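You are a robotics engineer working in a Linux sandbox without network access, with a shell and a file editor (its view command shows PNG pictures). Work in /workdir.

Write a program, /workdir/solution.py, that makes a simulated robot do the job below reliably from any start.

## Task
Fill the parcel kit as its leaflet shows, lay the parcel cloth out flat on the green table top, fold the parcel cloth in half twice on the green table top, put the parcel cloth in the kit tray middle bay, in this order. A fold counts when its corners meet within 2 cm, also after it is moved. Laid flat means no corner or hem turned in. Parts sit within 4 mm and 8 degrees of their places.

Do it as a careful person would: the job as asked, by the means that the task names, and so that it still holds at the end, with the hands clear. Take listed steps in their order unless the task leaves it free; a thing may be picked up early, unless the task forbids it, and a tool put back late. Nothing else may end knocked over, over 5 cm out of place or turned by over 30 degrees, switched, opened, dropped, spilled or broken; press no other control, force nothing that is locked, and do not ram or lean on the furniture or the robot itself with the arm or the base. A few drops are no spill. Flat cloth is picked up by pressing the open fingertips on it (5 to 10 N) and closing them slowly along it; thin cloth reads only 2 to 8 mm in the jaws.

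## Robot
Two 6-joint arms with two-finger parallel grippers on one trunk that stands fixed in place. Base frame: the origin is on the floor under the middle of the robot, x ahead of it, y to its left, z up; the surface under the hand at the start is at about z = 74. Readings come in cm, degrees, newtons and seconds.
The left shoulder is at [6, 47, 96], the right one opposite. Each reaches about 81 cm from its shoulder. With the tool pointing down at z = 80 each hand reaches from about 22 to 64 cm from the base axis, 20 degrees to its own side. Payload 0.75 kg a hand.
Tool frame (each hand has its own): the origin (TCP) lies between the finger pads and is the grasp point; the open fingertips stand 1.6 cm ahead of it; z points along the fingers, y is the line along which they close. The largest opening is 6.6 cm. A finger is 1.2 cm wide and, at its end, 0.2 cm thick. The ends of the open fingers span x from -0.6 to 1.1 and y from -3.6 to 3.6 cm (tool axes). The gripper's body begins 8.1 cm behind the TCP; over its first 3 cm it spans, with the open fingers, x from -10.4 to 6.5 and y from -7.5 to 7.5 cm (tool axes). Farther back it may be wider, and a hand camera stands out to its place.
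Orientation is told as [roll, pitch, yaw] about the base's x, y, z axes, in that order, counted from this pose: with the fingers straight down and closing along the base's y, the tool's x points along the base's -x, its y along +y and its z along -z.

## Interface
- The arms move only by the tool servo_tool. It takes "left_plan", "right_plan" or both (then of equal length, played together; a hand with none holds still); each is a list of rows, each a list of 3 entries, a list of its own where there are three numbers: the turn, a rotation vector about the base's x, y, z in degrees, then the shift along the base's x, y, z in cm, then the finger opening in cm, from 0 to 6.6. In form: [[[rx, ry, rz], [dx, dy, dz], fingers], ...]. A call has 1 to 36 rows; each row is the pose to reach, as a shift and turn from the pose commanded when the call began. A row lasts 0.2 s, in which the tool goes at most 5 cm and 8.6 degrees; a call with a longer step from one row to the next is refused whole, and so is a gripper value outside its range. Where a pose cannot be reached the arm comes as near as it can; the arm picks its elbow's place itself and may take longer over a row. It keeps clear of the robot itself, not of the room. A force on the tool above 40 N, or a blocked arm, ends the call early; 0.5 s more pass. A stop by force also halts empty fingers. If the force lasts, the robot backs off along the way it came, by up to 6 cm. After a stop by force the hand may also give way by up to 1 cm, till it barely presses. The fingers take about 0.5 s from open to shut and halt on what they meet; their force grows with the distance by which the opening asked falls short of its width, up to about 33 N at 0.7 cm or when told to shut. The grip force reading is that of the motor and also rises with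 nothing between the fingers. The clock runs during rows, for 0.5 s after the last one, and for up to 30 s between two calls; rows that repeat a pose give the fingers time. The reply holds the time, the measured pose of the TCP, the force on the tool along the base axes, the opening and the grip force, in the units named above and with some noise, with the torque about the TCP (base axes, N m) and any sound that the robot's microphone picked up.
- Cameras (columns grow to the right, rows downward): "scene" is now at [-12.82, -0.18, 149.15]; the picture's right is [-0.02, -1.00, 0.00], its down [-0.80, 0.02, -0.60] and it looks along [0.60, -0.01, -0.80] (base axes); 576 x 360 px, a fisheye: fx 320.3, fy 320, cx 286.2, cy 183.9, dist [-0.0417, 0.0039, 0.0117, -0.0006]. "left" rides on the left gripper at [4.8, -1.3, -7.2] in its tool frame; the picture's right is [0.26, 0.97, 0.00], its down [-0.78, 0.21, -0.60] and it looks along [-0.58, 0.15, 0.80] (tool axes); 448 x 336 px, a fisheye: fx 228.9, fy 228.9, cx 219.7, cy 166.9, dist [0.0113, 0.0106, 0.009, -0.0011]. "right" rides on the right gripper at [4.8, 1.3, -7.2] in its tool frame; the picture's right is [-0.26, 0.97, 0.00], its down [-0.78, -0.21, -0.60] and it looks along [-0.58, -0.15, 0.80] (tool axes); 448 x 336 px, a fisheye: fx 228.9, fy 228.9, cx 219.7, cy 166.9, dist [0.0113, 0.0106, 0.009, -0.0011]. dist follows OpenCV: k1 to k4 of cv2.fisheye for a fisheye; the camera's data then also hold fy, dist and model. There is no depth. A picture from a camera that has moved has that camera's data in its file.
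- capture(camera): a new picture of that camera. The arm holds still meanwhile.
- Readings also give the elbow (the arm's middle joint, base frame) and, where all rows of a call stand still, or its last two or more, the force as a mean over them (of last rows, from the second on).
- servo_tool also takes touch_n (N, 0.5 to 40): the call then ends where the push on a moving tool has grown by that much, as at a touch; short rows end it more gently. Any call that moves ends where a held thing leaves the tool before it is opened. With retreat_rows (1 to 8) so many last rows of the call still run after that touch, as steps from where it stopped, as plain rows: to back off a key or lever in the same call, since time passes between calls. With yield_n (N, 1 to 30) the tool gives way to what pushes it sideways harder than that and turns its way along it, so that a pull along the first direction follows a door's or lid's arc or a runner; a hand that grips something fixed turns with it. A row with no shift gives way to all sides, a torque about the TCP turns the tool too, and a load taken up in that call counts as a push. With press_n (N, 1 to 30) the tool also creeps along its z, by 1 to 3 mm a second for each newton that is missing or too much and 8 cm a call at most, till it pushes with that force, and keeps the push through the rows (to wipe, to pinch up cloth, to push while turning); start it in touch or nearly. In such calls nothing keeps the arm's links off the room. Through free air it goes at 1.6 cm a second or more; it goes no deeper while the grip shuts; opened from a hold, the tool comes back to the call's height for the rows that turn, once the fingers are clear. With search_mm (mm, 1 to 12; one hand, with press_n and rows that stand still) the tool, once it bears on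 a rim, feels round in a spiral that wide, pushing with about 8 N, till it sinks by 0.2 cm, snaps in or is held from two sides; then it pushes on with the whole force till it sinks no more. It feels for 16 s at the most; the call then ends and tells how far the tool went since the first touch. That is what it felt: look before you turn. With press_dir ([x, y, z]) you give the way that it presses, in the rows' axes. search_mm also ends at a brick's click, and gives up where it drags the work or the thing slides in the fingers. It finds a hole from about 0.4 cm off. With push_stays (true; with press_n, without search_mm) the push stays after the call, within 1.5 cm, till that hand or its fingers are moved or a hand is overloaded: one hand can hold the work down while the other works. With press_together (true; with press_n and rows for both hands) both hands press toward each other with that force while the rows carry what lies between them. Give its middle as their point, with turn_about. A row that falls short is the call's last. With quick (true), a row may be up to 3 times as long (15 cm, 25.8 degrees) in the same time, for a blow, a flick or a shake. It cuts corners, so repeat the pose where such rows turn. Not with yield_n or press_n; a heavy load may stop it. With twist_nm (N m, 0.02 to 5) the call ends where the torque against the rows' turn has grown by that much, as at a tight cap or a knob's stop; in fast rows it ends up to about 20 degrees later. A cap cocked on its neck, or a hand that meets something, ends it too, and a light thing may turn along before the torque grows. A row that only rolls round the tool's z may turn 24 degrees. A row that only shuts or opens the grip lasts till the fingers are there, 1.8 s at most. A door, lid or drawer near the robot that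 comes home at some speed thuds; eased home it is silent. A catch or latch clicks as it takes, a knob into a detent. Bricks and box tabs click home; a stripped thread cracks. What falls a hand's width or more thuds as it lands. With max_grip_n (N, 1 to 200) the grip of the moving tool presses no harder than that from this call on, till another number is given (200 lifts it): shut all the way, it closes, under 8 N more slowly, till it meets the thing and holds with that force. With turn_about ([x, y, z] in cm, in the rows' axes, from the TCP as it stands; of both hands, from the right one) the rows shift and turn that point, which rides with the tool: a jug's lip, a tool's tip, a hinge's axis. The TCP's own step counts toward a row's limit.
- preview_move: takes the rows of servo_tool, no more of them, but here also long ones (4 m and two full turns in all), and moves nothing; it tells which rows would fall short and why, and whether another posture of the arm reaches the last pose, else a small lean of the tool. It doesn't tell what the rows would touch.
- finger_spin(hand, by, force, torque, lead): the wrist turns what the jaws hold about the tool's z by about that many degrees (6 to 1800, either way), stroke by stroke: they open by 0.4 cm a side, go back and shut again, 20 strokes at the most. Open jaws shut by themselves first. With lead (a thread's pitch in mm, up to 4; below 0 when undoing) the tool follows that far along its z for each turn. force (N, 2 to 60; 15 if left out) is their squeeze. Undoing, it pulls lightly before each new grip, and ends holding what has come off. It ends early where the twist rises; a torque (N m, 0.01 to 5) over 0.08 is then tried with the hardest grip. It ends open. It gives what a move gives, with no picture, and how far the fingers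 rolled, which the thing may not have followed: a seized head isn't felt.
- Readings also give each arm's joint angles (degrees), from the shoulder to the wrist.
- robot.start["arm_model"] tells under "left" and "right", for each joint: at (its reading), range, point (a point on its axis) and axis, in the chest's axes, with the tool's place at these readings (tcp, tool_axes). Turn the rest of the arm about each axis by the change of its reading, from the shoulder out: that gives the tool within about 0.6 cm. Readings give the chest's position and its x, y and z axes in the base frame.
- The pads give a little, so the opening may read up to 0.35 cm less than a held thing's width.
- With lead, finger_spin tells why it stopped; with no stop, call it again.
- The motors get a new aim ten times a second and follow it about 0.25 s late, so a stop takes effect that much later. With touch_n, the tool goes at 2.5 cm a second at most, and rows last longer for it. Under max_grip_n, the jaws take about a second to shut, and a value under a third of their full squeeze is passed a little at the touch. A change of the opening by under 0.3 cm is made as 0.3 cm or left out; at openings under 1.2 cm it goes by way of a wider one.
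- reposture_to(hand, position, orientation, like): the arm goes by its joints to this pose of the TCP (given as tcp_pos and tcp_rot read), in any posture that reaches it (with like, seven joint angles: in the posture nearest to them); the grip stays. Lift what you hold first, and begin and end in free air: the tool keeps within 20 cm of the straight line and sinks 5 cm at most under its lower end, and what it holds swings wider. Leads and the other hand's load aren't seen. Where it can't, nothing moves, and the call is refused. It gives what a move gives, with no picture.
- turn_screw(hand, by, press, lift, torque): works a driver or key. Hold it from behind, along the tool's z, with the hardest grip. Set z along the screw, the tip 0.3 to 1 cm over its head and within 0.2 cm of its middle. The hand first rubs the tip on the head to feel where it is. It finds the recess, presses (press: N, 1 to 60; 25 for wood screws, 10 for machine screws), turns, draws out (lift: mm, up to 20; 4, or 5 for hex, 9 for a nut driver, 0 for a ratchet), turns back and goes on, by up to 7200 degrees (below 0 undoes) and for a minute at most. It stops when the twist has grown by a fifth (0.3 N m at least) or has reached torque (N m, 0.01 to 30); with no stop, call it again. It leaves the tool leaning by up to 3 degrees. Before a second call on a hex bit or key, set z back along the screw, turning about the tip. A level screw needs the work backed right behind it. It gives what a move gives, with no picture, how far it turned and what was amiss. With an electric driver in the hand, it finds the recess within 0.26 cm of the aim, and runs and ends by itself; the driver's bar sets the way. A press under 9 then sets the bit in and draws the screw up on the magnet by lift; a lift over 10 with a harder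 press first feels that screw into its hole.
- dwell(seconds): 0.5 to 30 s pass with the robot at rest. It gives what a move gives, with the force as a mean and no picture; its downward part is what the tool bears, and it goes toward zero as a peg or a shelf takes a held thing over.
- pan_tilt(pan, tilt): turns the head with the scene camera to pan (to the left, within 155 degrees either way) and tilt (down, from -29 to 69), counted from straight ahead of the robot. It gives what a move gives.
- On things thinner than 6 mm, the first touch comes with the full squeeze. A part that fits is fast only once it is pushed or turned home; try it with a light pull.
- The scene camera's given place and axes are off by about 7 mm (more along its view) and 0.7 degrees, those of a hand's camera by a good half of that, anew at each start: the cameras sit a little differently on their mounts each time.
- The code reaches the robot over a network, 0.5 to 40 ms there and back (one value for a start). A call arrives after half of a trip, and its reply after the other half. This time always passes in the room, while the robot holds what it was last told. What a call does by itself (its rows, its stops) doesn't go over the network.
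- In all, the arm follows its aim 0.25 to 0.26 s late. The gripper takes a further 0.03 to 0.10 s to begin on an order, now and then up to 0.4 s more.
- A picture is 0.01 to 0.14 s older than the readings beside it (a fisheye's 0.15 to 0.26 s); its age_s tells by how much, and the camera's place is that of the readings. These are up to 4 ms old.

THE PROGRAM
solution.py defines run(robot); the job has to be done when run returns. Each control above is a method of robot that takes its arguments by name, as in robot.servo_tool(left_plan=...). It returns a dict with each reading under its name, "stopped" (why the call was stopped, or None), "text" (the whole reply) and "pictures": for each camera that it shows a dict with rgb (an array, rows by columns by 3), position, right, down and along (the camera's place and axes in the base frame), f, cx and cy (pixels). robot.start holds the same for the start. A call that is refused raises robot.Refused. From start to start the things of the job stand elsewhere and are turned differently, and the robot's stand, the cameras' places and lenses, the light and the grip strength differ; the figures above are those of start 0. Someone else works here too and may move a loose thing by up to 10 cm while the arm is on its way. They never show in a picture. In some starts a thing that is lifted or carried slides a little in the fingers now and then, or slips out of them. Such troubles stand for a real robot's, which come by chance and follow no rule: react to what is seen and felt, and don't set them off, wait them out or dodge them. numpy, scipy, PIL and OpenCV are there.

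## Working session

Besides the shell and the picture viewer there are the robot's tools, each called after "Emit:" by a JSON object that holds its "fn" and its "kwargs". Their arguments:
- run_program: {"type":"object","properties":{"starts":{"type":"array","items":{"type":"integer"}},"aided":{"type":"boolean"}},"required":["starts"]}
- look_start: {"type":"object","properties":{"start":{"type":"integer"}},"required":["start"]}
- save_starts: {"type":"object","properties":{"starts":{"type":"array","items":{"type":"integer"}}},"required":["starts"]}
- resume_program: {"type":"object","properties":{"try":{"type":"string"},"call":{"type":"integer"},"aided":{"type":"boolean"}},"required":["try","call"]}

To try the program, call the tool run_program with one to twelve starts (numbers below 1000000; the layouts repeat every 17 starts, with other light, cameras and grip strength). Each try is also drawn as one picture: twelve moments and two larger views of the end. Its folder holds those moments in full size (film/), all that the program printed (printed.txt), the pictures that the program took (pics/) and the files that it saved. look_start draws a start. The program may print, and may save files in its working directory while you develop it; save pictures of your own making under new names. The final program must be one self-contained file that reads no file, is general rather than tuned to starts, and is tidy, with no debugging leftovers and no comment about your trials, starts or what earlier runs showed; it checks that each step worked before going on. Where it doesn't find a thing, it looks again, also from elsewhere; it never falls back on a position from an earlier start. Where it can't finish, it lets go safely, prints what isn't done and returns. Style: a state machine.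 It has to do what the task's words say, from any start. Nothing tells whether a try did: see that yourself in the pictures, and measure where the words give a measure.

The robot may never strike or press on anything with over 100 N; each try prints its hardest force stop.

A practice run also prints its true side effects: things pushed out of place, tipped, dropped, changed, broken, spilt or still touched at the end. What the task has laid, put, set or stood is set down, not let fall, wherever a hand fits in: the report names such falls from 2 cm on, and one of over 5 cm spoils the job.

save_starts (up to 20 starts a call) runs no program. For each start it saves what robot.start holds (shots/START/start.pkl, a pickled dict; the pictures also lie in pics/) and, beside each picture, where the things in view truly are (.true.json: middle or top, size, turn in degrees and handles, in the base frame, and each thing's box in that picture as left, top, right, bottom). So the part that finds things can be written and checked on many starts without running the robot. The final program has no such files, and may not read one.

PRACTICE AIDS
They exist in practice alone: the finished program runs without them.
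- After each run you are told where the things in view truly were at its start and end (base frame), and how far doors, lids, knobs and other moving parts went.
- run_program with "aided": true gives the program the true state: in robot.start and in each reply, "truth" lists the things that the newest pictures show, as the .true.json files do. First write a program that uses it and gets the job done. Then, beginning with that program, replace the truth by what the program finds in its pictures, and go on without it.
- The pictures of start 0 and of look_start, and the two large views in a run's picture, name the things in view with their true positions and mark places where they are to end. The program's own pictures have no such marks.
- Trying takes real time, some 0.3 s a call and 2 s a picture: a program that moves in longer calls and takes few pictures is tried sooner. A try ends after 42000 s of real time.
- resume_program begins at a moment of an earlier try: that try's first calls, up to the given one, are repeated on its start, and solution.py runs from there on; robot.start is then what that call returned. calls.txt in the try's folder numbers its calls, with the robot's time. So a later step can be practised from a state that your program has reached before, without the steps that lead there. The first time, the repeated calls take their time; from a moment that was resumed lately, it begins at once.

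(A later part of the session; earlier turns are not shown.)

```bash
cd /workdir && cat src/h_cloth.py
```

```text
# ---------------------------------------------------------------- laying out, folding and stowing the cloth

class Cloth:
    """Spreads the cloth by its corners, folds it by lifting it at the crease, and lays it in the tray."""

    SIZES = ((LONG, SHORT), (SHORT, LONG / 2), (LONG / 2, SHORT / 2))
    LAYER = 0.65

    def __init__(self, rig, finder):
        self.rig, self.finder = rig, finder
        self.hands = Hands(rig, finder.cloth)
        self.outline = self.scene = self.before = self.expected = None
        self.lengthwise = self.tail = None
        self.openings = []
        self.rounds = 0
        self.stowed = False

    @property
    def board(self):
        """Where the leaflet begins, behind the place for the cloth."""
        return apply(self.finder.leaflet.T, [[0, -LEAFLET.WIDTH / 2, 0], [0, 8, 0]])[:, 0].min()

    # ------------------------------------------------------------ looking

    def picture(self, arm=None):
        view = self.rig.picture(arm)
        for thing in (self.finder.leaflet, self.finder.tray):
            for piece in thing.shape.pieces():
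                view.hide(apply(thing.T, piece), 2)
        dbg.view(self, view)  # DBG
        return view

    def seen(self, *views):
        return Outline(views, self.finder.front)

    def look(self):
        """Looks at the cloth from both sides, and again wherever its border was hidden."""
        rig, finder = self.rig, self.finder
        points, self.expected = self.expected, None
        for arm in rig.arms:
            arm.grip = OPEN
        if points is None:
            rig.park(*rig.arms)
            finder.overview()
            points = self.seen(self.picture()).rim[::10]
        middle, views = points.mean(0), []
        wanted = {arm: points[np.sign(arm.shoulder[1]) * (points - middle)[:, 1] > -3] for arm in rig.arms}
        for distance in (36, 30, 38):
            goals = {arm: rig.viewpoint(arm, on_table((own.min(0) + own.max(0)) / 2), distance,
                                        pitches=(-15, -30, -45, 0), points=on_table(own)) for arm, own in wanted.items()}
            goals = {arm: T for arm, T in goals.items() if T is not None}
            crowded = len(goals) == 2 and apart(*(arm.balls(T, OPEN) for arm, T in goals.items())) < 4
            for group in [{arm: T} for arm, T in goals.items()] if crowded else [goals]:
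                rig.go_all(({rig.other(arm): rig.other(arm).park for arm in group} if crowded else {}) | group)
                views += [self.picture(arm) for arm in group]
            self.scene = self.picture()
            self.outline = self.seen(self.scene, *views)
            hidden = self.outline.rim[~self.outline.sure]
            if len(hidden) < 12:
                break
            hidden = hidden[norm(hidden - hidden[len(hidden) // 2]) < 15]
            wanted = {min(rig.arms, key=lambda arm: norm(arm.shoulder[:2] - hidden.mean(0))): hidden}
        finder.cloth.shape, finder.cloth.T = Heap(self.outline.chart, self.outline.mask), np.eye(4)
        dbg.outline(self, [self.scene] + views)  # DBG

    def approach(self, grabs, poses):
        """Brings the hands over their pinches, and makes sure that the cloth still lies as it did."""
        self.hands.hover(grabs, poses)
        now = self.seen(*map(self.picture, grabs))
        inner = cv2.erode(np.uint8(self.outline.mask), np.ones((7, 7))) > 0
        gone = (inner & (now.seen > 0) & (now.values < 0.2)).sum() * Outline.STEP ** 2
        log('gone', gone)  # DBG
        if gone > 15:
            raise Retry("the cloth has been moved")

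    def inspect(self):
        """Tells the step that the cloth is ready for."""
        self.look()
        folds = len(self.openings)
        fault = self.outline.fault(self.SIZES[folds], *((1.0, 1.2), (2.2, 3.5), (2.8, 3.5))[folds], folds == 0)
        if fault:
            print(f"the cloth is not {'folded well' if folds else 'flat'} yet: {fault}")
            self.openings = []
        return "spread" if fault else "fold" if folds < 2 else "stow"

    # ------------------------------------------------------------ spreading

    def pairs(self):
        """Pairs of corners, the most promising first."""
        found = []
        for a, b in itertools.combinations(self.outline.corners()[:7], 2):
            line = b.point - a.point
            value = (0.12 + a.score) * (0.12 + b.score)
            if max(abs(wrap(a.inward - heading(line))), abs(wrap(b.inward - heading(-line)))) < 25:
                value *= 0.35
            if self.lengthwise is not None and abs(wrap(heading(line) - self.lengthwise, 180)) < 20:
                value *= 3
            if self.tail is not None:
                value *= 1.25 ** sum((c.point - self.outline.middle) @ self.tail > 4 for c in (a, b))
            if norm(line) > 17:
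                found.append((value, a, b))
        return sorted(found, key=lambda entry: -entry[0])

    @staticmethod
    def corner_grab(corner):
        return Grab(corner.point + 2.3 * turn(2, corner.inward)[:, 0], corner.inward + 90, 4.2,
                    slack=30 if corner.score > 0.2 else 45)

    def lift_plan(self, corners):
        """The grabs that bring two corners up side by side, and to which side the cloth will trail from them."""
        left, right = self.rig.arms
        grabs = {arm: self.corner_grab(corner) for arm, corner in corners.items()}
        line, middle = grabs[left].point - grabs[right].point, (grabs[left].point + grabs[right].point) / 2
        body = sum(c.score * turn(2, c.inward)[:, 0] for c in corners.values()) + 0.02 * (self.outline.middle - middle)
        sense, swivel = np.sign(np.cross(body, line)[2]), wrap(90 - heading(line))
        shares = np.array([0, 0.33, 0.66, 1])
        centres = middle + shares[:, None] * (on_table((36, 3)) - middle) + (7 + 25 * shares[:, None]) * Z
        for arm, side in ((left, 1), (right, -1)):
            spin = np.clip(wrap(90 - 90 * sense - 45 * side * sense - corners[arm].inward - swivel), -50, 50)
            grabs[arm].stops = [*(centres + side * 0.46 * turn(2, shares * swivel) @ line),
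                                on_table((35 - 12 * sense, 4 + 18 * side), 1)]
            grabs[arm].spins = np.r_[shares, 1] * (swivel + spin)
        return grabs, sense

    def choose(self):
        """The best pair of corners that the hands can take: grabs, plan and side; None if there is none."""
        left, right = self.rig.arms
        pairs, ease, options = self.pairs(), {}, []
        for value, a, b in pairs:
            for corners in ({left: a, right: b}, {left: b, right: a}):
                for key in corners.items():
                    if key not in ease:
                        ease[key] = self.hands.ease(key[0], self.corner_grab(key[1]))
                if unit(corners[left].point - corners[right].point)[1] > -0.45 and value > 0.18 * pairs[0][0]:
                    options.append((sum(ease[key] for key in corners.items()) / 4 - np.log(value), corners))
        for cost, corners in sorted(options, key=lambda entry: entry[0])[:4]:
            if np.isfinite(cost):
                grabs, sense = self.lift_plan(corners)
                effort, plan = self.hands.plan(grabs)
                log('pair', cost, effort, sense, [(a.name, c.point[:2], c.inward, c.score) for a, c in corners.items()])  # DBG
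                if plan:
                    return grabs, plan, sense
        return None

    def hang(self, tips):
        """How far the cloth hangs down from the hand on whose side it is shorter."""
        view, lengths = self.picture(), []
        for tip, other in (tips, tips[::-1]):
            drops = np.arange(45, 15, -0.5)
            points = tip + np.arange(0, 5)[:, None, None] * unit(other - tip) - drops[:, None] * Z
            covered = (sample(view.covered(), view.pixel(points)) * view.sees(points)).mean(0) > 0.3
            lengths.append(drops[covered.argmax()] if covered.any() else SHORT - 2.3)
        log('hang', lengths)  # DBG
        return np.clip(min(lengths), 22, LONG - 1)

    def spread(self):
        """Lifts two corners, stretches the cloth between them and lays it down trailing."""
        rig, hands = self.rig, self.hands
        self.rounds += 1
        choice = self.choose()
        if not choice or self.rounds % 6 == 0:
            return "fetch"
        grabs, plan, sense = choice
        self.approach(grabs, plan[0])
        hands.take(plan[0], 4.2)
        self.finder.cloth.T = None
        hands.carry(plan[1:-1], 2.5)
        span = hands.stretch(plan[-2])
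        long_side = 32.5 < span < 40
        sides = dict(zip(rig.arms, (span / 2 * Y, -span / 2 * Y)))
        if long_side:
            near = np.clip(self.board - SHORT - 4.4, self.finder.front + 1.3, max(22, self.finder.front + 1.3))
            far, length, slack, y = near + SHORT, SHORT - 2.3, 0.0, 5
        else:
            near, far, length, y = 24.0, min(self.board - 3.5, 48.5), 23.0, 1
            if span < 40:
                hands.carry(hands.onward({arm: [on_table((35, y), 44) + side] for arm, side in sides.items()}), 2.5)
                length = self.hang([apply(arm.tcp, PAD) for arm in rig.arms])
            slack = max(0, length + 2.3 - (far - near))
        end = on_table((near + 2.3 if sense > 0 else far - 2.3, y), 0.7)
        way = trailing(end, sense * X, length, 3.0 if sense > 0 else np.clip(near - 18.8, 1, 3), slack)
        log('lay', span, sense, near, far, length, slack)  # DBG
        hands.carry(hands.onward({arm: way + side for arm, side in sides.items()}))
        hands.release(rig.arms, 5.0, TABLE + 0.05)
        self.tail = sense * X
        self.lengthwise = 90 if long_side else 0 if length > 35 and span > 22 else None
        self.expect(on_table(((near + far) / 2, y)), X * (far - near), Y * max(span + 4.5, 34))
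        return "inspect"

    def expect(self, middle, one, other):
        """Notes a rectangle as the place where the cloth should now be."""
        shares = mesh(*[np.linspace(-0.54, 0.54, 7)] * 2)
        points = (middle + shares[np.abs(shares).max(1) > 0.5] @ (one, other))[:, :2]
        self.expected = np.maximum(points, (self.finder.front + 0.8, -np.inf))

    def fetch(self):
        """Brings the cloth within reach of both hands, or shakes it up, by taking it with one."""
        rig, hands, options = self.rig, self.hands, []
        middle, shake = self.outline.middle, self.rounds % 6 == 0
        for corner, arm in itertools.product(self.outline.corners()[:7], rig.arms):
            grab = self.corner_grab(corner)
            lead = unit(on_table((36, 3)) - middle)
            end = on_table((36, 3), 1) + 9 * lead
            grab.stops = [grab.point + 6 * Z, *([on_table((33, 3 - 8 * arm.sign), 44)] * shake), end + 6 * Z, end]
            grab.spins = np.zeros(len(grab.stops))
            options.append((hands.ease(arm, grab) / 3 - 3 * unit(corner.point - middle) @ lead - corner.score, arm, grab))
        for _, arm, grab in sorted(options, key=lambda entry: entry[0])[:6]:
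            plan = hands.plan({arm: grab})[1]
            if plan:
                log('fetch', arm.name, grab.point, grab.stops[-1])  # DBG
                self.approach({arm: grab}, plan[0])
                hands.take(plan[0], 4.2)
                self.finder.cloth.T = self.lengthwise = self.tail = None
                hands.carry(plan[1:], 2.5)
                hands.release([arm], 4.0)
                return "inspect"
        raise Retry("no hand reaches the cloth")

    def put_down(self):
        """After a mishap: lowers what the hands still hold onto the middle of the table, and frees them."""
        rig, hands = self.rig, self.hands
        arms, self.expected = hands.holding, None
        for arm in rig.arms:
            if arm not in arms:
                rig.fingers({arm: max(arm.width, 3.0)})
                rig.rise(arm)
        if len(arms) == 1:
            rig.park(rig.other(arms[0]))
        tips = {arm: apply(arm.tcp, PAD) for arm in arms}
        if any(tip[2] > TABLE + 4 for tip in tips.values()):
            middle, height = np.mean(list(tips.values()), 0), max(tip[2] for tip in tips.values()) - TABLE
            way = [on_table((44, 2), height), on_table((38, 2), height / 2), on_table((29, 2), 1)]
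            if TRAY.beside(self.finder.tray.T, middle) < 5:
                way = [on_table(middle, 36), on_table((40, 2), 36)] + way[1:]
            hands.carry(hands.onward({arm: np.array(way) + (tip - middle) * (1, 1, 0) for arm, tip in tips.items()}))
            self.lengthwise = self.tail = None
        if arms:
            hands.release(arms, 3.5)

    # ------------------------------------------------------------ folding

    def fold_ways(self, crease, half):
        """Ways to fold: which hand takes which end of the crease, and where the cloth is laid and trails to."""
        left, right = self.rig.arms
        near = max(self.finder.front + 2, 23.5)
        depth = norm(crease[0] - crease[1]) / 2 + 2.5
        x = np.clip(self.board - 4 - depth, self.finder.front + 1.5 + depth, max(34, self.finder.front + 1.5 + depth))
        lays = [((near, 3), X), ((x, half / 2 + 1), -Y), ((x, 1 - half / 2 + 4), Y), ((near + half, 3), -X)]
        for place, away in lays if not self.openings else lays[1:3] + lays[::3]:
            for ends in (crease, crease[::-1]):
                line = ends[0] - ends[1]
                swivel = wrap((90 if away[0] else 0 if line[0] > 0 else 180) - heading(line))
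                if unit(line)[1] > -0.45:
                    yield dict(zip((left, right), ends)), swivel, on_table(place, 0.7), away

    @staticmethod
    def fold_stops(ends, swivel, place, away, half, gathered):
        """The stops and spins that lift the cloth by these points of its crease and lay it down trailing."""
        middle, stops = np.mean(list(ends.values()), 0), {}
        shares = np.array([0, 0, 0.33, 0.66])
        for arm, point in ends.items():
            length = half - gathered[arm]
            way = trailing(place + (gathered[arm] - 0.4) * away, away, length, 2.5)
            centres = middle + shares[:, None] * (way[0] - middle)
            centres[:, 2] = TABLE + np.array([0.5 * length] + [length + 3.2] * 3)
            stops[arm] = np.vstack([centres + turn(2, shares * swivel) @ (point - middle),
                                    way + turn(2, swivel) @ (point - middle)])
        return stops, swivel * np.r_[shares, np.ones(len(way))]

    def drift(self, edges, points, across, gathered):
        """At these points of the crease: how far the middle between the free edges has moved, and each edge inward."""
        now, shares, moves = self.seen(self.picture()), np.linspace(0.03, 0.97, 48), []
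        for a, b in edges:
            out = np.sign((a - self.outline.middle) @ across)
            sense = np.sign(np.cross(b - a, Z) @ across) * out
            a, b, own = (a, b, shares) if sense > 0 else (b, a, 1 - shares)
            inset = gathered * out * across
            moves.append(out * (now.border(a - inset, b - inset, own, 2.8) - gathered - self.before.border(a, b, own, 1.5)))
        a, b = np.mean(edges, 0)
        at = (np.array(points) - a) @ (b - a) / norm(b - a) ** 2
        ends = [straight(shares, values) for values in ((moves[0] + moves[1]) / 2, np.abs(moves[0] - moves[1]) / 2)]
        log('drift', [m[1::4].round(1).tolist() for m in moves], ends)  # DBG
        return [np.nan_to_num(np.interp(at, (0, 1), pair), nan=usual) for pair, usual in zip(ends, (0, gathered))]

    def fold(self):
        """Pinches the middles of the long sides, so that the halves hang face to face, and lays them down."""
        rig, hands = self.rig, self.hands
        quad, layers = self.outline.quad(), len(self.openings) + 1
        quad = quad if norm(quad[0] - quad[1]) > norm(quad[1] - quad[2]) else np.roll(quad, 1, 0)
        middle, edges = quad.mean(0), np.array([quad[[0, 3]], quad[[1, 2]]])
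        length, width = edges[1].mean(0) - edges[0].mean(0), (edges[:, 1] - edges[:, 0]).mean(0)
        along = unit(2 * unit(np.cross(Z, length)) + unit(width))
        half, opening = norm(length) / 2, 5.5
        self.before = self.seen(self.scene)
        best = (np.inf,)
        for inset in (2.0 + 0.3 * layers, 3.6):
            crease = middle + np.outer((1, -1), (norm(width) / 2 - inset) * along)
            for ends, swivel, place, away in self.fold_ways(crease, half):
                if best[0] > 6:
                    top = np.cross(along, Z) * np.sign(turn(2, swivel) @ np.cross(along, Z) @ away)
                    ends = {arm: point + self.LAYER * layers / 2 * top for arm, point in ends.items()}
                    stops, spins = self.fold_stops(ends, swivel, place, away, half, dict.fromkeys(ends, opening / 2))
                    grabs = {arm: Grab(point, heading(top), opening, stops[arm], spins) for arm, point in ends.items()}
                    cost, plan = hands.plan(grabs)
                    log('fold way', inset, swivel, place[:2], away[:2], ends[rig.left][:2], cost)  # DBG
                    best = min(best, (cost, plan, grabs, ends, swivel, place, away, top), key=lambda entry: entry[0])
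        if len(best) == 1:
            raise Retry("the hands cannot reach the crease")
        _, plan, grabs, ends, swivel, place, away, top = best
        log('fold plan', [list(p.values()) for p in (plan[0], plan[-1])])  # DBG
        self.approach(grabs, plan[0])
        gathered = self.grip_crease(plan[0], ends, edges, top, opening, layers)
        self.finder.cloth.T = None
        held = {arm: on_table(apply(arm.tcp, PAD)) for arm in ends}
        hands.carry(hands.onward(*self.fold_stops(held, swivel, place, away, half, gathered)))
        dbg.shots(self, 'laid')  # DBG
        hands.release(rig.arms, 2.0)
        self.openings = [turn(2, swivel) @ old for old in self.openings] + [away]
        self.expect(place + half / 2 * away, half * away, turn(2, swivel) @ width)
        return "inspect"

    def grip_crease(self, poses, ends, edges, across, opening, layers):
        """Pinches until both hands hold all layers midway between the free edges; tells what each has gathered."""
        rig, hands, arms = self.rig, self.hands, list(ends)
        due, gathered = arms, np.zeros(2)
        for attempt in range(5):
            hands.pinch({arm: poses[arm] for arm in due}, 9)
            shifts, gathered = self.drift(edges, list(ends.values()), across, gathered.mean() + len(due) * opening / 4)
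            misses = {arm: (apply(arm.tcp, PAD) - ends[arm]) @ across - shift for arm, shift in zip(arms, shifts)}
            log('crease', attempt, list(misses.values()), gathered, dbg.crease(self, across))  # DBG
            dbg.shots(self, 'pinched')  # DBG
            due = [arm for arm in arms if abs(misses[arm]) > 0.22 + 0.1 * attempt and gathered.max() < 6]
            if not due:
                hands.lift(arms, 1.6)
                due = [arm for arm in arms if arm.width < (0.29 if layers > 1 and attempt < 3 else 0.07)]
                if not due:
                    return dict(zip(arms, gathered))
            opening = 3.8
            hands.lift(due, 0.7)
            rig.fingers({arm: opening for arm in due}, step=1.2)
            shifts, gathered = self.drift(edges, list(ends.values()), across, gathered.mean())
            for arm, shift in zip(arms, shifts):
                poses[arm] = shifted(poses[arm], ((ends[arm] - apply(poses[arm], PAD)) @ across + shift) * across)
        raise Retry("the crease does not stay in the fingers")

    # ------------------------------------------------------------ stowing

    def stow(self):
        """Takes the packet next to its four corners, which keeps them together, and trails it into the middle bay."""
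        rig, hands, finder, arm = self.rig, self.hands, self.finder, self.rig.right
        quad = self.outline.quad()
        k = (quad @ sum(self.openings)).argmax()
        corner, middle = quad[k], quad.mean(0)
        length, width = sorted((quad[k - 1] - corner, quad[k - 3] - corner), key=lambda side: side @ self.openings[0])
        opening, inset, offset, skew = dbg.V.get('stow', (5.5, 2.4, 4.6, 0))  # DBG
        point = corner + inset * unit(length) + offset * unit(width)
        hang = norm(length) - inset + 1

        def stops(sense):
            T = finder.tray.T
            swivel = wrap(heading(sense * T[:, 0]) - heading(length))
            end = apply(T, (TRAY.FLOOR + 1.0) * Z) + turn(2, swivel) @ (point - middle)
            way = trailing(end, turn(2, swivel) @ unit(unit(length) + dbg.V.get('slant', 0.2) * unit(width)), hang, 1.0)
            up = on_table(point + 0.4 * length, hang + 5)
            high = [on_table(p, hang + 15) for p in (up, (up + way[0]) / 2, way[0])]
            return np.array([on_table(point + unit(length), 5), up, *high, *way]), swivel * np.r_[0, 0, 0.2, 0.6, [1] * 9]

        grabs = {sense: Grab(point, heading(width) + skew, opening, *stops(sense)) for sense in (1, -1)}
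        plans = {sense: hands.plan({arm: grab}) for sense, grab in grabs.items()}
        sense = min(plans, key=lambda s: plans[s][0] + np.abs(grabs[s].spins[-1]) / 180)
        plan = plans[sense][1]
        log('stow', point, corner, [(s, p[0]) for s, p in plans.items()], plan and [plan[0][arm], plan[-1][arm]])  # DBG
        if not plan:
            raise Retry("the right hand cannot take the packet to the tray")
        self.approach({arm: grabs[sense]}, plan[0])
        hands.take(plan[0], opening, 0.5)
        dbg.shots(self, 'taken')  # DBG
        finder.cloth.T = None
        hands.carry(plan[1:6])
        dbg.shots(self, 'hanging')  # DBG
        hands.carry(plan[6:])
        dbg.shots(self, 'lying')  # DBG
        hands.release([arm], *dbg.V.get('release', (opening, TABLE + 0.7)))
        self.stowed = True
        return "finish"
```

```bash
cd /workdir && cat src/f_kit.py
```

```text
# ---------------------------------------------------------------- filling the kit

class Slot:
    """A place for a shape in a host, whose top is the rim of that place."""

    def __init__(self, shape, host, place):
        self.shape, self.host, self.place, self.thing = shape, host, place, None
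        self.spins = np.arange(0, 360, 180 if isinstance(shape, Block) else 90 if shape.sides == 4 else 15)

    @property
    def T(self):
        return self.host.T @ pose(self.place)


def wide(shape):
    return min(OPEN, shape.width + 2.2)


def holds(arm, shape):
    return -shape.give < arm.width - shape.width < 0.35


def grasps(shape, T):
    """Tool poses that hold a shape lying or standing at T, their costs, and a label for how it sits in the hand."""
    if isinstance(shape, Block):
        along, yaw, pitch = mesh(np.arange(-8, 9, 2), (0, 180), (-40, -25, -12, 0, 12, 25, 35)).T
        poses = pose(along[:, None] * X, tool(yaw, pitch))
        poses[:, 2, 3] = (-1.1 if T[2, 3] > shape.top + 0.2 else -1.7) - lowest_tip(poses)
        return T @ poses, np.abs(along) / 3 + np.abs(pitch - 5) / 40, np.arange(len(poses))
    if T[2, 2] > 0.9:
        yaws = heading(T[:, 0]) + np.arange(0, 360, 90 if shape.sides == 4 else 15)
        yaw, pitch = mesh(yaws, np.arange(-75, 46, 15)).T
        poses = pose(apply(T, shape.grip * Z), tool(yaw, pitch)) @ pose((-0.2, 0, -0.3))
        return poses, (pitch / 30) ** 2 + 0.3 * (pitch < 0), pitch
    height, yaw, pitch, roll = mesh((shape.grip - 0.7, shape.length / 2 + 0.5), heading(T[:, 2]) + np.array([0, 180]),
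                                    (-60, -45, -35, -20, 0, 20, 35), (0, -12, 12, -24, 24)).T
    poses = pose(apply(T, height[:, None] * Z), tool(yaw, 0, roll) @ turn(1, pitch)) @ pose((-0.2, 0, -0.7))
    surface = T[2, 3] - shape.profile[0, 1]
    sunk = np.maximum(0, surface + 0.25 - lowest_tip(poses, 0.8 * wide(shape)))
    poses[:, :3, 3] += sunk[:, None] * (Z + np.tan(np.radians(roll))[:, None] * -turn(2, yaw)[..., 1])
    costs = np.abs(pitch) / 90 + (shape.grip - height) / 8 + (roll / 12) ** 2
    return poses, costs, 1000 * height + yaw + pitch / 1000


def gripped(shape, held):
    """The pose in the hand once the fingers have squared it up."""
    axis = held[:3, 0 if isinstance(shape, Block) else 2]
    R = swing(axis, unit(axis * (1, 0, 1))) @ held[:3, :3]
    if isinstance(shape, Block):
        R = swing(R[:, 1], np.sign(R[1, 1]) * Y) @ R
    elif shape.sides == 4:
        R = R @ turn(2, wrap(heading(R[1]), 90))
    return pose(pos(held) * (1, 0, 1), R)


def carried(shape, before, after):
    """The level move that takes a shape from one pose to the other, or None if it is a large one."""
    if abs(before[2, 2] - after[2, 2]) > 0.3:
        return None
    if isinstance(shape, Block):
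        centre, spin = np.zeros(3), wrap(heading(after[:, 0]) - heading(before[:, 0]), 180)
    elif before[2, 2] < 0.9:
        centre = shape.length / 2 * Z
        spin = wrap(heading(after[:, 2]) - heading(before[:, 2]), 180 if shape.reversible else 360)
    else:
        centre, spin = np.zeros(3), wrap(heading(after[:, 0]) - heading(before[:, 0]), 90) * (shape.sides == 4)
    a, b = apply(before, centre), apply(after, centre)
    return pose(b, turn(2, spin)) @ pose(-a) if norm(b - a) < 1.5 and abs(spin) < 20 else None


class Kit:
    """Takes the blocks and parts and seats them, in the leaflet's order."""

    def __init__(self, rig, finder):
        self.rig, self.finder = rig, finder
        self.slots = [Slot(shape, finder.tray, (0, side * TRAY.SIDE_BAY, TRAY.FLOOR + 4))
                      for shape, side in ((BLACK, 1), (PINK, -1))]
        for shape, block, holes in ((REEL, finder.black, (0, 3)), (BOTTLE, finder.black, (1, 2)),
                                    (CANDLE, finder.pink, (0, 4)), (WAX, finder.pink, (1, 3)), (SEAL, finder.pink, (2,))):
            self.slots += [Slot(shape, block, (block.shape.holes[k][0], 0, -4)) for k in holes]

    @property
    def slot(self):
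        return next((slot for slot in self.slots if not slot.thing), None)

    # ------------------------------------------------------------ planning

    def picks(self, arm, thing):
        """The best (cost, tool pose, pose in the hand) for each way to hold the thing, cheapest first."""
        shape, best = thing.shape, {}
        variants = [thing.T]
        if not thing.standing and shape.reversible:
            variants.append(thing.T @ pose(shape.length * Z, turn(0, 180)))
        for k, T in enumerate(variants):
            poses, costs, labels = grasps(shape, T)
            costs = costs + self.rig.effort(arm, poses, backed(poses, 7), wide(shape), [thing])
            for n in np.argsort(costs)[:np.isfinite(costs).sum()]:
                if (k, labels[n]) not in best:
                    best[k, labels[n]] = costs[n], poses[n], gripped(shape, inv(poses[n]) @ T)
        return sorted(best.values(), key=lambda entry: entry[0])

    def seat_pose(self, held, spins):
        poses = self.slot.T @ pose(R=turn(2, spins)) @ inv(held)
        poses[..., 2, 3] += np.maximum(0.05, self.slot.host.T[2, 3] + 0.25 - lowest_tip(poses))
        return poses

    def seating(self, helds):
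        """For each pose in the right hand, the cost and the spin of the best way to seat it."""
        slot = self.slot
        poses = self.seat_pose(np.array(helds)[:, None], slot.spins).reshape(-1, 4, 4)
        costs = self.rig.effort(self.rig.right, poses, shifted(poses, 7 * Z), min(OPEN, slot.shape.width + 1.0),
                            [slot.host, self.finder.tray])
        costs = (costs + 20 * (poses[:, 2, 2] > -0.75)).reshape(len(helds), -1)
        return costs.min(1), slot.spins[costs.argmin(1)]

    def free_spots(self, thing):
        """Spots on the table for a thing, their costs and the room around them, best first."""
        finder = self.finder
        spots = mesh(np.arange(24, 58, 1.5), np.arange(-45, 45, 1.5))
        others = [t for t in self.rig.things if t.T is not None and t is not thing]
        room = np.min([t.distance(on_table(spots, 1.0)) for t in others] + [TRAY.beside(finder.tray.T, spots)], 0)
        room = np.minimum(room, spots[:, 0] - finder.front + 3)
        reach = norm(spots - self.rig.right.shoulder[:2])
        costs = (np.maximum(0, reach - 55) / 4 + 3 * (reach > 68) + np.maximum(0, 7 - room) ** 2 / 8
                 + np.maximum(0, 29 - spots[:, 0]) / 6 + norm(spots - thing.middle[:2]) / 100)
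        if thing.shape is not self.slot.shape:
            costs += 5 * (norm(spots - thing.middle[:2]) < 10)
        order = np.argsort(np.where(room > 2.8, costs, np.inf))[:(room > 2.8).sum()]
        return spots[order], costs[order], room[order]

    def staging(self, arm, thing, held, free):
        """The cost and the thing's pose for the best free spot from which the right hand can take it."""
        shape, (spots, costs, room) = thing.shape, free
        postures = [(0, 2.8, pose(4 * Z))] if isinstance(shape, Block) else [
            (0, 2.8, np.eye(4)), (8, 6.5, shifted(shape.lying((0, 0), 0), -TABLE * Z))]
        for extra, need, posture in postures:
            grasp = posture @ inv(held)
            if grasp[2, 2] > -0.2 or lowest_tip(grasp) < 0:
                continue
            roomy = np.flatnonzero(room > need)
            for batch in (roomy[:12], roomy[12:80:2], roomy[80::4]):
                index, spins = mesh(batch, np.arange(0, 360, 15)).T
                places = pose(on_table(spots[index]), turn(2, spins))
                able = np.flatnonzero(arm.ik(places @ grasp)[1] > 4)
                if isinstance(shape, Block):
                    able = able[self.finder.vacant(apply(places[able] @ posture, shape.skin)[..., :2], thing)]
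                able = able[::1 + len(able) // 150]
                poses = places[able] @ grasp
                total = costs[index[able]] + self.rig.effort(arm, poses, backed(poses, 7), wide(shape), [thing])
                if np.isfinite(total).any():
                    return extra + total.min(), places[able[total.argmin()]] @ posture
        return np.inf, None

    def handover(self, block, left_ways):
        """The best (cost, left way, block's pose in the air, pose in the right hand) for passing a block on."""
        left, right = self.rig.arms
        poses, costs, _ = grasps(block.shape, np.eye(4))
        costs = costs + self.seating(inv(poses))[0]
        x, y, z, yaw = mesh((33, 29, 38), (0, -5, 5), (93, 97), np.arange(0, 360, 22.5)).T
        stages = pose(np.c_[x, y, z], turn(2, yaw))
        takers = [(costs[k], poses[k], right.hand(poses[k]), right.ik(stages @ poses[k])[1] > 1)
                  for k in np.argsort(costs)[:np.isfinite(costs).sum()]]
        givers = [(way, left.hand(inv(way[2])), left.ik(stages @ inv(way[2]))[1] > 1) for way in left_ways]
        pairs = sorted(itertools.product(givers, takers), key=lambda pair: pair[0][0][0] + pair[1][0])
        for (way, left_hand, left_able), (cost, taking, right_hand, right_able) in pairs:
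            giving, near = inv(way[2]), stages[left_able & right_able]
            if not len(near) or norm(pos(giving) - pos(taking)) < 5 or apart(left_hand, right_hand) < 2.5:
                continue
            efforts = sum(self.rig.effort(arm, near @ T, backed(near @ T, 8), OPEN, [block])
                          for arm, T in ((left, giving), (right, taking)))
            for k in np.argsort(efforts)[:4]:
                if np.isfinite(efforts[k]) and apart(left.balls(near[k] @ giving, OPEN),
                                                     right.balls(near[k] @ taking, OPEN)) > 2.2:
                    return way[0] + cost + efforts[k], way, near[k], inv(taking)
        return np.inf, None, None, None

    def plan(self, thing):
        """The cheapest (cost, arm, tool pose, next state) with which to take a thing."""
        left, right = self.rig.arms
        wanted = thing.shape is self.slot.shape
        detour = 4 * thing.standing + 6 * thing.handled
        ways = {right: self.picks(right, thing)}
        plans = [(np.inf, None, None, None)]
        if wanted and thing.standing and ways[right]:
            extras = self.seating([held for _, _, held in ways[right]])[0]
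            plans += [(cost + extra, right, T, "seat") for (cost, T, _), extra in zip(ways[right], extras)]
        best = min(plans, key=lambda p: p[0])
        if best[0] < max(detour, 1):
            return best
        ways[left] = self.picks(left, thing)
        if wanted and isinstance(thing.shape, Block):
            cost, way, _, _ = self.handover(thing, ways[left])
            if cost + 2 < best[0]:
                best = (cost + 2, left, way[1], "pass on")
            detour += 20
        free = self.free_spots(thing)
        for cost, T, held, arm in sorted((way + (arm,) for arm in ways for way in ways[arm]), key=lambda w: w[0])[:40]:
            if cost + detour + 0.5 < best[0]:
                total = cost + detour + self.staging(arm, thing, held, free)[0]
                best = min(best, (total, arm, T, "set down"), key=lambda p: p[0])
        return best

    def choose(self):
        """The thing to take next and its plan: one for the next slot, or else one that stands in its way."""
        loose = [t for t in self.finder.loose([self.finder.black, self.finder.pink] + self.finder.parts)
                 if t.T is not None]
        wanted = sorted((t for t in loose if t.shape is self.slot.shape),
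                        key=lambda t: norm(t.middle - self.rig.right.shoulder) + 30 * (not t.standing))
        if not wanted:
            raise Retry(f"no {self.slot.shape.name} is in sight")
        neighbours = sorted((t for t in loose if t not in wanted), key=lambda t: t.distance(wanted[0].middle))
        for thing in wanted + neighbours[:3]:
            plan = self.plan(thing)
            log('plan', thing.shape.name, thing.T, plan[0], plan[1] and plan[1].name, plan[2:])  # DBG
            if plan[1]:
                return thing, plan
        raise Retry(f"no hand can get at the {self.slot.shape.name}")

    # ------------------------------------------------------------ taking

    def spot(self, thing, view):
        """Measures where a thing on the table is now."""
        finder = self.finder
        if isinstance(thing.shape, Part):
            return finder.track(thing, [view])
        fit = (finder.find_slab(thing, view, 1, (0.3, 0.3, 2, 0.5, 0.5, 0.1), least=0.33)
               or finder.find_slab(thing, view, 12, (0.3, 0.3, 2, 1.5, 1.5, 0.1), least=0.33))
        if fit:
            finder.lay(thing, fit.T)
        return bool(fit)

    def take(self):
        """Picks up the next thing; tells what is to be done with it."""
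        rig = self.rig
        thing, (_, arm, grasp, errand) = self.choose()
        shape = thing.shape
        rig.park(rig.other(arm))
        arm.grip = wide(shape)
        rig.go(arm, backed(grasp, 7))
        for _ in range(3):
            before, view = thing.T, rig.picture(arm)
            if not self.spot(thing, view):
                snap('lost', view, [(shape, before)])  # DBG
                self.finder.lose(thing)
                raise Retry(f"the {shape.name} is not where it was")
            log('spot', shape.name, thing.T, pos(thing.T) - pos(before), dbg.truth(thing), 'grasp', grasp)  # DBG
            snap('spot', view, [(shape, thing.T)])  # DBG
            self.finder.refresh(view)
            change = carried(shape, before, thing.T)
            if change is None:
                return "take"
            grasp = change @ grasp
            if norm(apply(change, thing.middle) - thing.middle) < 0.6:
                break
        if not np.isfinite(self.rig.effort(arm, grasp[None], backed(grasp, 4)[None], wide(shape), [thing])[0]):
            return "take"
        rig.slide(arm, backed(grasp, 4), grasp, step=2.0)
        self.grip(arm, thing)
        rig.slide(arm, shifted(arm.tcp, 5 * Z), step=2.0)
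        self.inspect(arm)
        return errand

    def grip(self, arm, thing):
        self.rig.fingers({arm: 0}, thing.shape.squeeze)
        log('grip', thing.shape.name, arm.width, thing.shape.width, arm.force)  # DBG
        if not holds(arm, thing.shape):
            width = arm.width
            self.let_go(arm, wide(thing.shape))
            raise Retry(f"the fingers shut to {width} cm, not on the {thing.shape.name}")
        T = thing.T
        if not thing.standing and thing.shape.reversible and apply(inv(T), pos(arm.tcp))[2] < thing.shape.length / 2:
            T = T @ pose(thing.shape.length * Z, turn(0, 180))
        arm.load = thing
        arm.held = arm.taken = gripped(thing.shape, inv(arm.tcp) @ T)

    def let_go(self, arm, opening, away=7):
        self.rig.fingers({arm: opening})
        arm.load = None
        self.rig.slide(arm, backed(arm.tcp, away), step=2.0)

    def inspect(self, arm):
        """Measures how the load sits in the fingers; gives the view, with the load hidden."""
        thing, tcp = arm.load, arm.tcp
        shape = thing.shape
        if not holds(arm, shape):
            raise Retry(f"the {shape.name} has left the fingers")
        view = self.rig.picture(arm)
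        T = tcp @ arm.taken
        if isinstance(shape, Block):
            shape = shape.squashed(arm.width)
            starts = [tcp @ pose((x, 0, z), turn(1, tilt)) @ arm.taken
                      for x, z, tilt in ((0, 0, 0), (0, 0.6, 0), (0, 0, 6), (0, 0, -6), (0.7, 0, 0), (-0.7, 0, 0))]
            firm, loose = (1, 1, 1, 0.2, 0.1, 0.1), (2, 4, 1.5, 0.5, 0.15, 0.4)
        else:
            x, z, tilt = mesh(np.linspace(-0.6, 0.6, 9), np.linspace(-0.5, 1.5, 9), np.linspace(-24, 24, 13)).T
            poses = tcp @ pose(np.c_[x, 0 * x, z], turn(1, tilt)) @ arm.taken
            scores = shape.rate([view], poses) - 0.03 * (np.abs(x) + np.abs(z) + np.abs(tilt) / 15)
            starts = [T, tcp @ arm.held] + [poses[k] for k in np.argsort(-scores)[:2]]
            firm, loose = (0.5, 0.7, 0.01, 0.1, 0.06, 0.05), (0.7, 4, 0.01, 0.25, 0.08, 0.5)
        fit = Fit([view], shape, T, firm, (5, 3, 2), tcp, 1.0)
        slipped = max((Fit([view], shape, start, loose, (8, 5, 3, 2), tcp) for start in starts), key=lambda f: f.count)
        log('inspect', shape.name, [(f.count, round(f.quality, 2), (pos(f.T) - pos(T)) @ tcp[:3, :3], rotvec(f.T[:3, :3] @ T[:3, :3].T) @ tcp[:3, :3]) for f in (fit, slipped)])  # DBG
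        if slipped.quality > max(0.35, fit.quality + 0.13):
            fit, arm.taken = slipped, inv(tcp) @ slipped.T
        if fit.quality > 0.25:
            arm.held = inv(tcp) @ fit.T
        thing.T = tcp @ arm.held
        log('   held', fit is slipped, dbg.truth(thing))  # DBG
        snap('inspect', view, [(shape, T), (shape, thing.T)]); keep('inspect%04d' % dbg.STATE['n'], (view.rgb, view.lens, view.frame, view.hidden, view.reference, tcp, T, shape.name, arm.width))  # DBG
        view.hide(apply(thing.T, shape.skin), 5)
        return view

    # ------------------------------------------------------------ passing on

    def pass_block(self):
        rig, (left, right) = self.rig, self.rig.arms
        block = left.load
        _, _, stage, held = self.handover(block, [(0, None, left.held)])
        if stage is None:
            raise Retry("the hands cannot meet on the block")
        rig.go(left, stage @ inv(left.held))
        self.inspect(left)
        right.grip = OPEN
        rig.go(right, backed(block.T @ inv(held), 7))
        view = rig.picture(right)
        fit = Fit([view], block.shape.squashed(left.width), block.T, (1, 1, 1, 0.3, 0.3, 0.2), (8, 5, 3, 2), trust=1.0)
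        log('pass', fit.count, fit.quality, block.T, fit.T); snap('pass', view, [(block.shape.squashed(left.width), fit.T)])  # DBG
        if not holds(left, block.shape):
            raise Retry(f"the {block.shape.name} has left the fingers")
        block.T = fit.T if fit.quality > 0.35 else block.T
        grasp = block.T @ inv(held)
        rig.slide(right, backed(grasp, 3), grasp, step=1.5)
        self.grip(right, block)
        self.let_go(left, OPEN, 8)
        rig.park(left)

    def set_down(self, arm):
        rig, thing = self.rig, arm.load
        _, target = self.staging(arm, thing, arm.held, self.free_spots(thing))
        if target is None:
            raise Retry(f"no free spot for the {thing.shape.name}")
        rig.go(arm, shifted(target @ inv(arm.held), 3 * Z))
        self.inspect(arm)
        goal = target @ inv(arm.held)
        rig.slide(arm, shifted(goal, 1.0 * Z), step=2.0)
        rig.slide(arm, goal, step=0.6, free=False)
        log('set down', target, pos(arm.tcp) - pos(goal), arm.force, goal)  # DBG
        thing.T = target
        thing.handled += thing.standing
        self.let_go(arm, wide(thing.shape))

    # ------------------------------------------------------------ seating

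    def sight_host(self, arm):
        """Measures the load, and the place of what it goes into; tells whether that was found at rest."""
        host = self.slot.host
        view = self.inspect(arm)
        view.floor = host.T[2, 3] - 0.5
        for other in self.rig.things:
            if other.placed and isinstance(other.shape, Part):
                view.hide(apply(other.T, other.shape.skin * (1.15, 1.15, 1)), 2)
        fit = Fit([view], host.shape, host.T, (0.3, 0.3, 0.7, 0.2, 0.2, 0.08), (6, 4, 2))
        log('host', fit.count, fit.quality, pos(fit.T) - pos(host.T), rotvec(fit.T[:3, :3] @ host.T[:3, :3].T), dbg.truth(host)); snap('host', view, [(host.shape, fit.T)])  # DBG
        if fit.quality < 0.3:
            fit = self.finder.find_slab(host, view, 3, (0.3, 0.3, 1.5, 0.5, 0.5, 0.08), least=0.3)
        if not fit:
            raise Retry(f"the {host.shape.name} is not where it was")
        moved = norm(pos(fit.T)[:2] - pos(host.T)[:2])
        self.finder.lay(host, fit.T)
        return moved < 0.7

    def seat(self):
        rig, arm, slot = self.rig, self.rig.right, self.slot
        thing = arm.load
        (cost,), (spin,) = self.seating([arm.held])
        if not np.isfinite(cost):
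            raise Retry(f"the {slot.shape.name} sits badly in the hand")

        def over(height):
            """The tool pose with the load's lowest point so high above the rim."""
            T = self.seat_pose(arm.held, spin)
            return shifted(T, (slot.host.T[2, 3] + height - apply(T @ arm.held, slot.shape.skin)[:, 2].min()) * Z)

        rig.go(arm, over(3.0))
        for _ in range(4):
            if self.sight_host(arm):
                rig.slide(arm, over(0.45), step=1.5)
                rig.settle(arm, over(0.45), pos(arm.held))
                if self.lower(arm, over(-0.7)) and self.lower(arm, self.seat_pose(arm.held, spin)):
                    break
            rig.slide(arm, over(3.0), step=1.5)
        else:
            raise Retry(f"the {slot.shape.name} does not go in")
        if not holds(arm, slot.shape):
            raise Retry(f"the {slot.shape.name} has left the fingers")
        thing.T = slot.T @ pose(R=turn(2, spin))
        rig.fingers({arm: slot.shape.width + 1.0})
        arm.load = None
        home = self.press(arm, thing) if isinstance(slot.shape, Block) else True
        rig.slide(arm, shifted(arm.tcp, 6 * Z), step=2.0)
        if not (home and self.shows(thing, rig.picture(arm))):
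            self.finder.lose(thing)
            raise Retry(f"the {slot.shape.name} is not seen in its place")
        thing.placed, slot.thing = True, thing
        log('seated', slot.shape.name, dbg.truth(thing))  # DBG

    def lower(self, arm, goal):
        """Lowers the tool; tells whether it got there."""
        stopped = self.rig.follow({arm: self.rig.way(arm, [goal], 0.8)}, free=False)
        log('lower', pos(arm.tcp) - pos(goal), arm.force, arm.width)  # DBG
        return not stopped and arm.tcp[2, 3] - goal[2, 3] < 0.35

    def press(self, arm, block):
        """Pushes a block level with a fingertip on each side of its top; tells whether it is down."""
        touching = shifted(arm.tcp, (block.T[2, 3] - lowest_tip(arm.tcp)) * Z)
        self.rig.slide(arm, shifted(touching, 1.5 * Z), step=2.0)
        self.rig.fingers({arm: 4.0})
        self.lower(arm, shifted(touching, -0.3 * Z))
        return arm.tcp[2, 3] - touching[2, 3] < 0.4

    def shows(self, thing, view):
        """Whether this view shows the thing in the next slot."""
        shape = thing.shape
        view.floor = self.slot.host.T[2, 3]
        if isinstance(shape, Block):
            fit = Fit([view], shape, thing.T, (0.5, 0.3, 0.7, 0.2, 0.2, 0.1), (6, 4, 2))
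            log('shows', fit.count, fit.quality, pos(fit.T) - pos(thing.T)); snap('shows', view, [(shape, fit.T)])  # DBG
            if fit.quality > 0.3:
                self.finder.lay(thing, fit.T)
            return fit.quality > 0.25
        value = shape.score(view, pos(thing.T)[None], thing.T[None, :3, 2])[0][0]
        log('shows', shape.name, value); snap('shows', view, [(shape, thing.T)])  # DBG
        return value > 0.2

    def check_slot(self):
        """Looks whether a thing that was lost at the next slot sits in it after all."""
        rig, slot, finder = self.rig, self.slot, self.finder
        thing = next((t for t in rig.things if t.T is None and t.shape is slot.shape), None)
        if thing and finder.trace is not None and norm((finder.trace - pos(slot.T))[:2]) < 3:
            for pitch in (0, 25):
                goal = rig.viewpoint(rig.right, pos(slot.T) + 4 * Z, 22, pitches=(pitch, pitch - 10))
                if goal is not None and not slot.thing:
                    rig.go(rig.right, goal)
                    thing.T = slot.T
                    if self.shows(thing, rig.picture(rig.right)):
                        thing.placed, slot.thing = True, thing
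                    else:
                        thing.T = None
```

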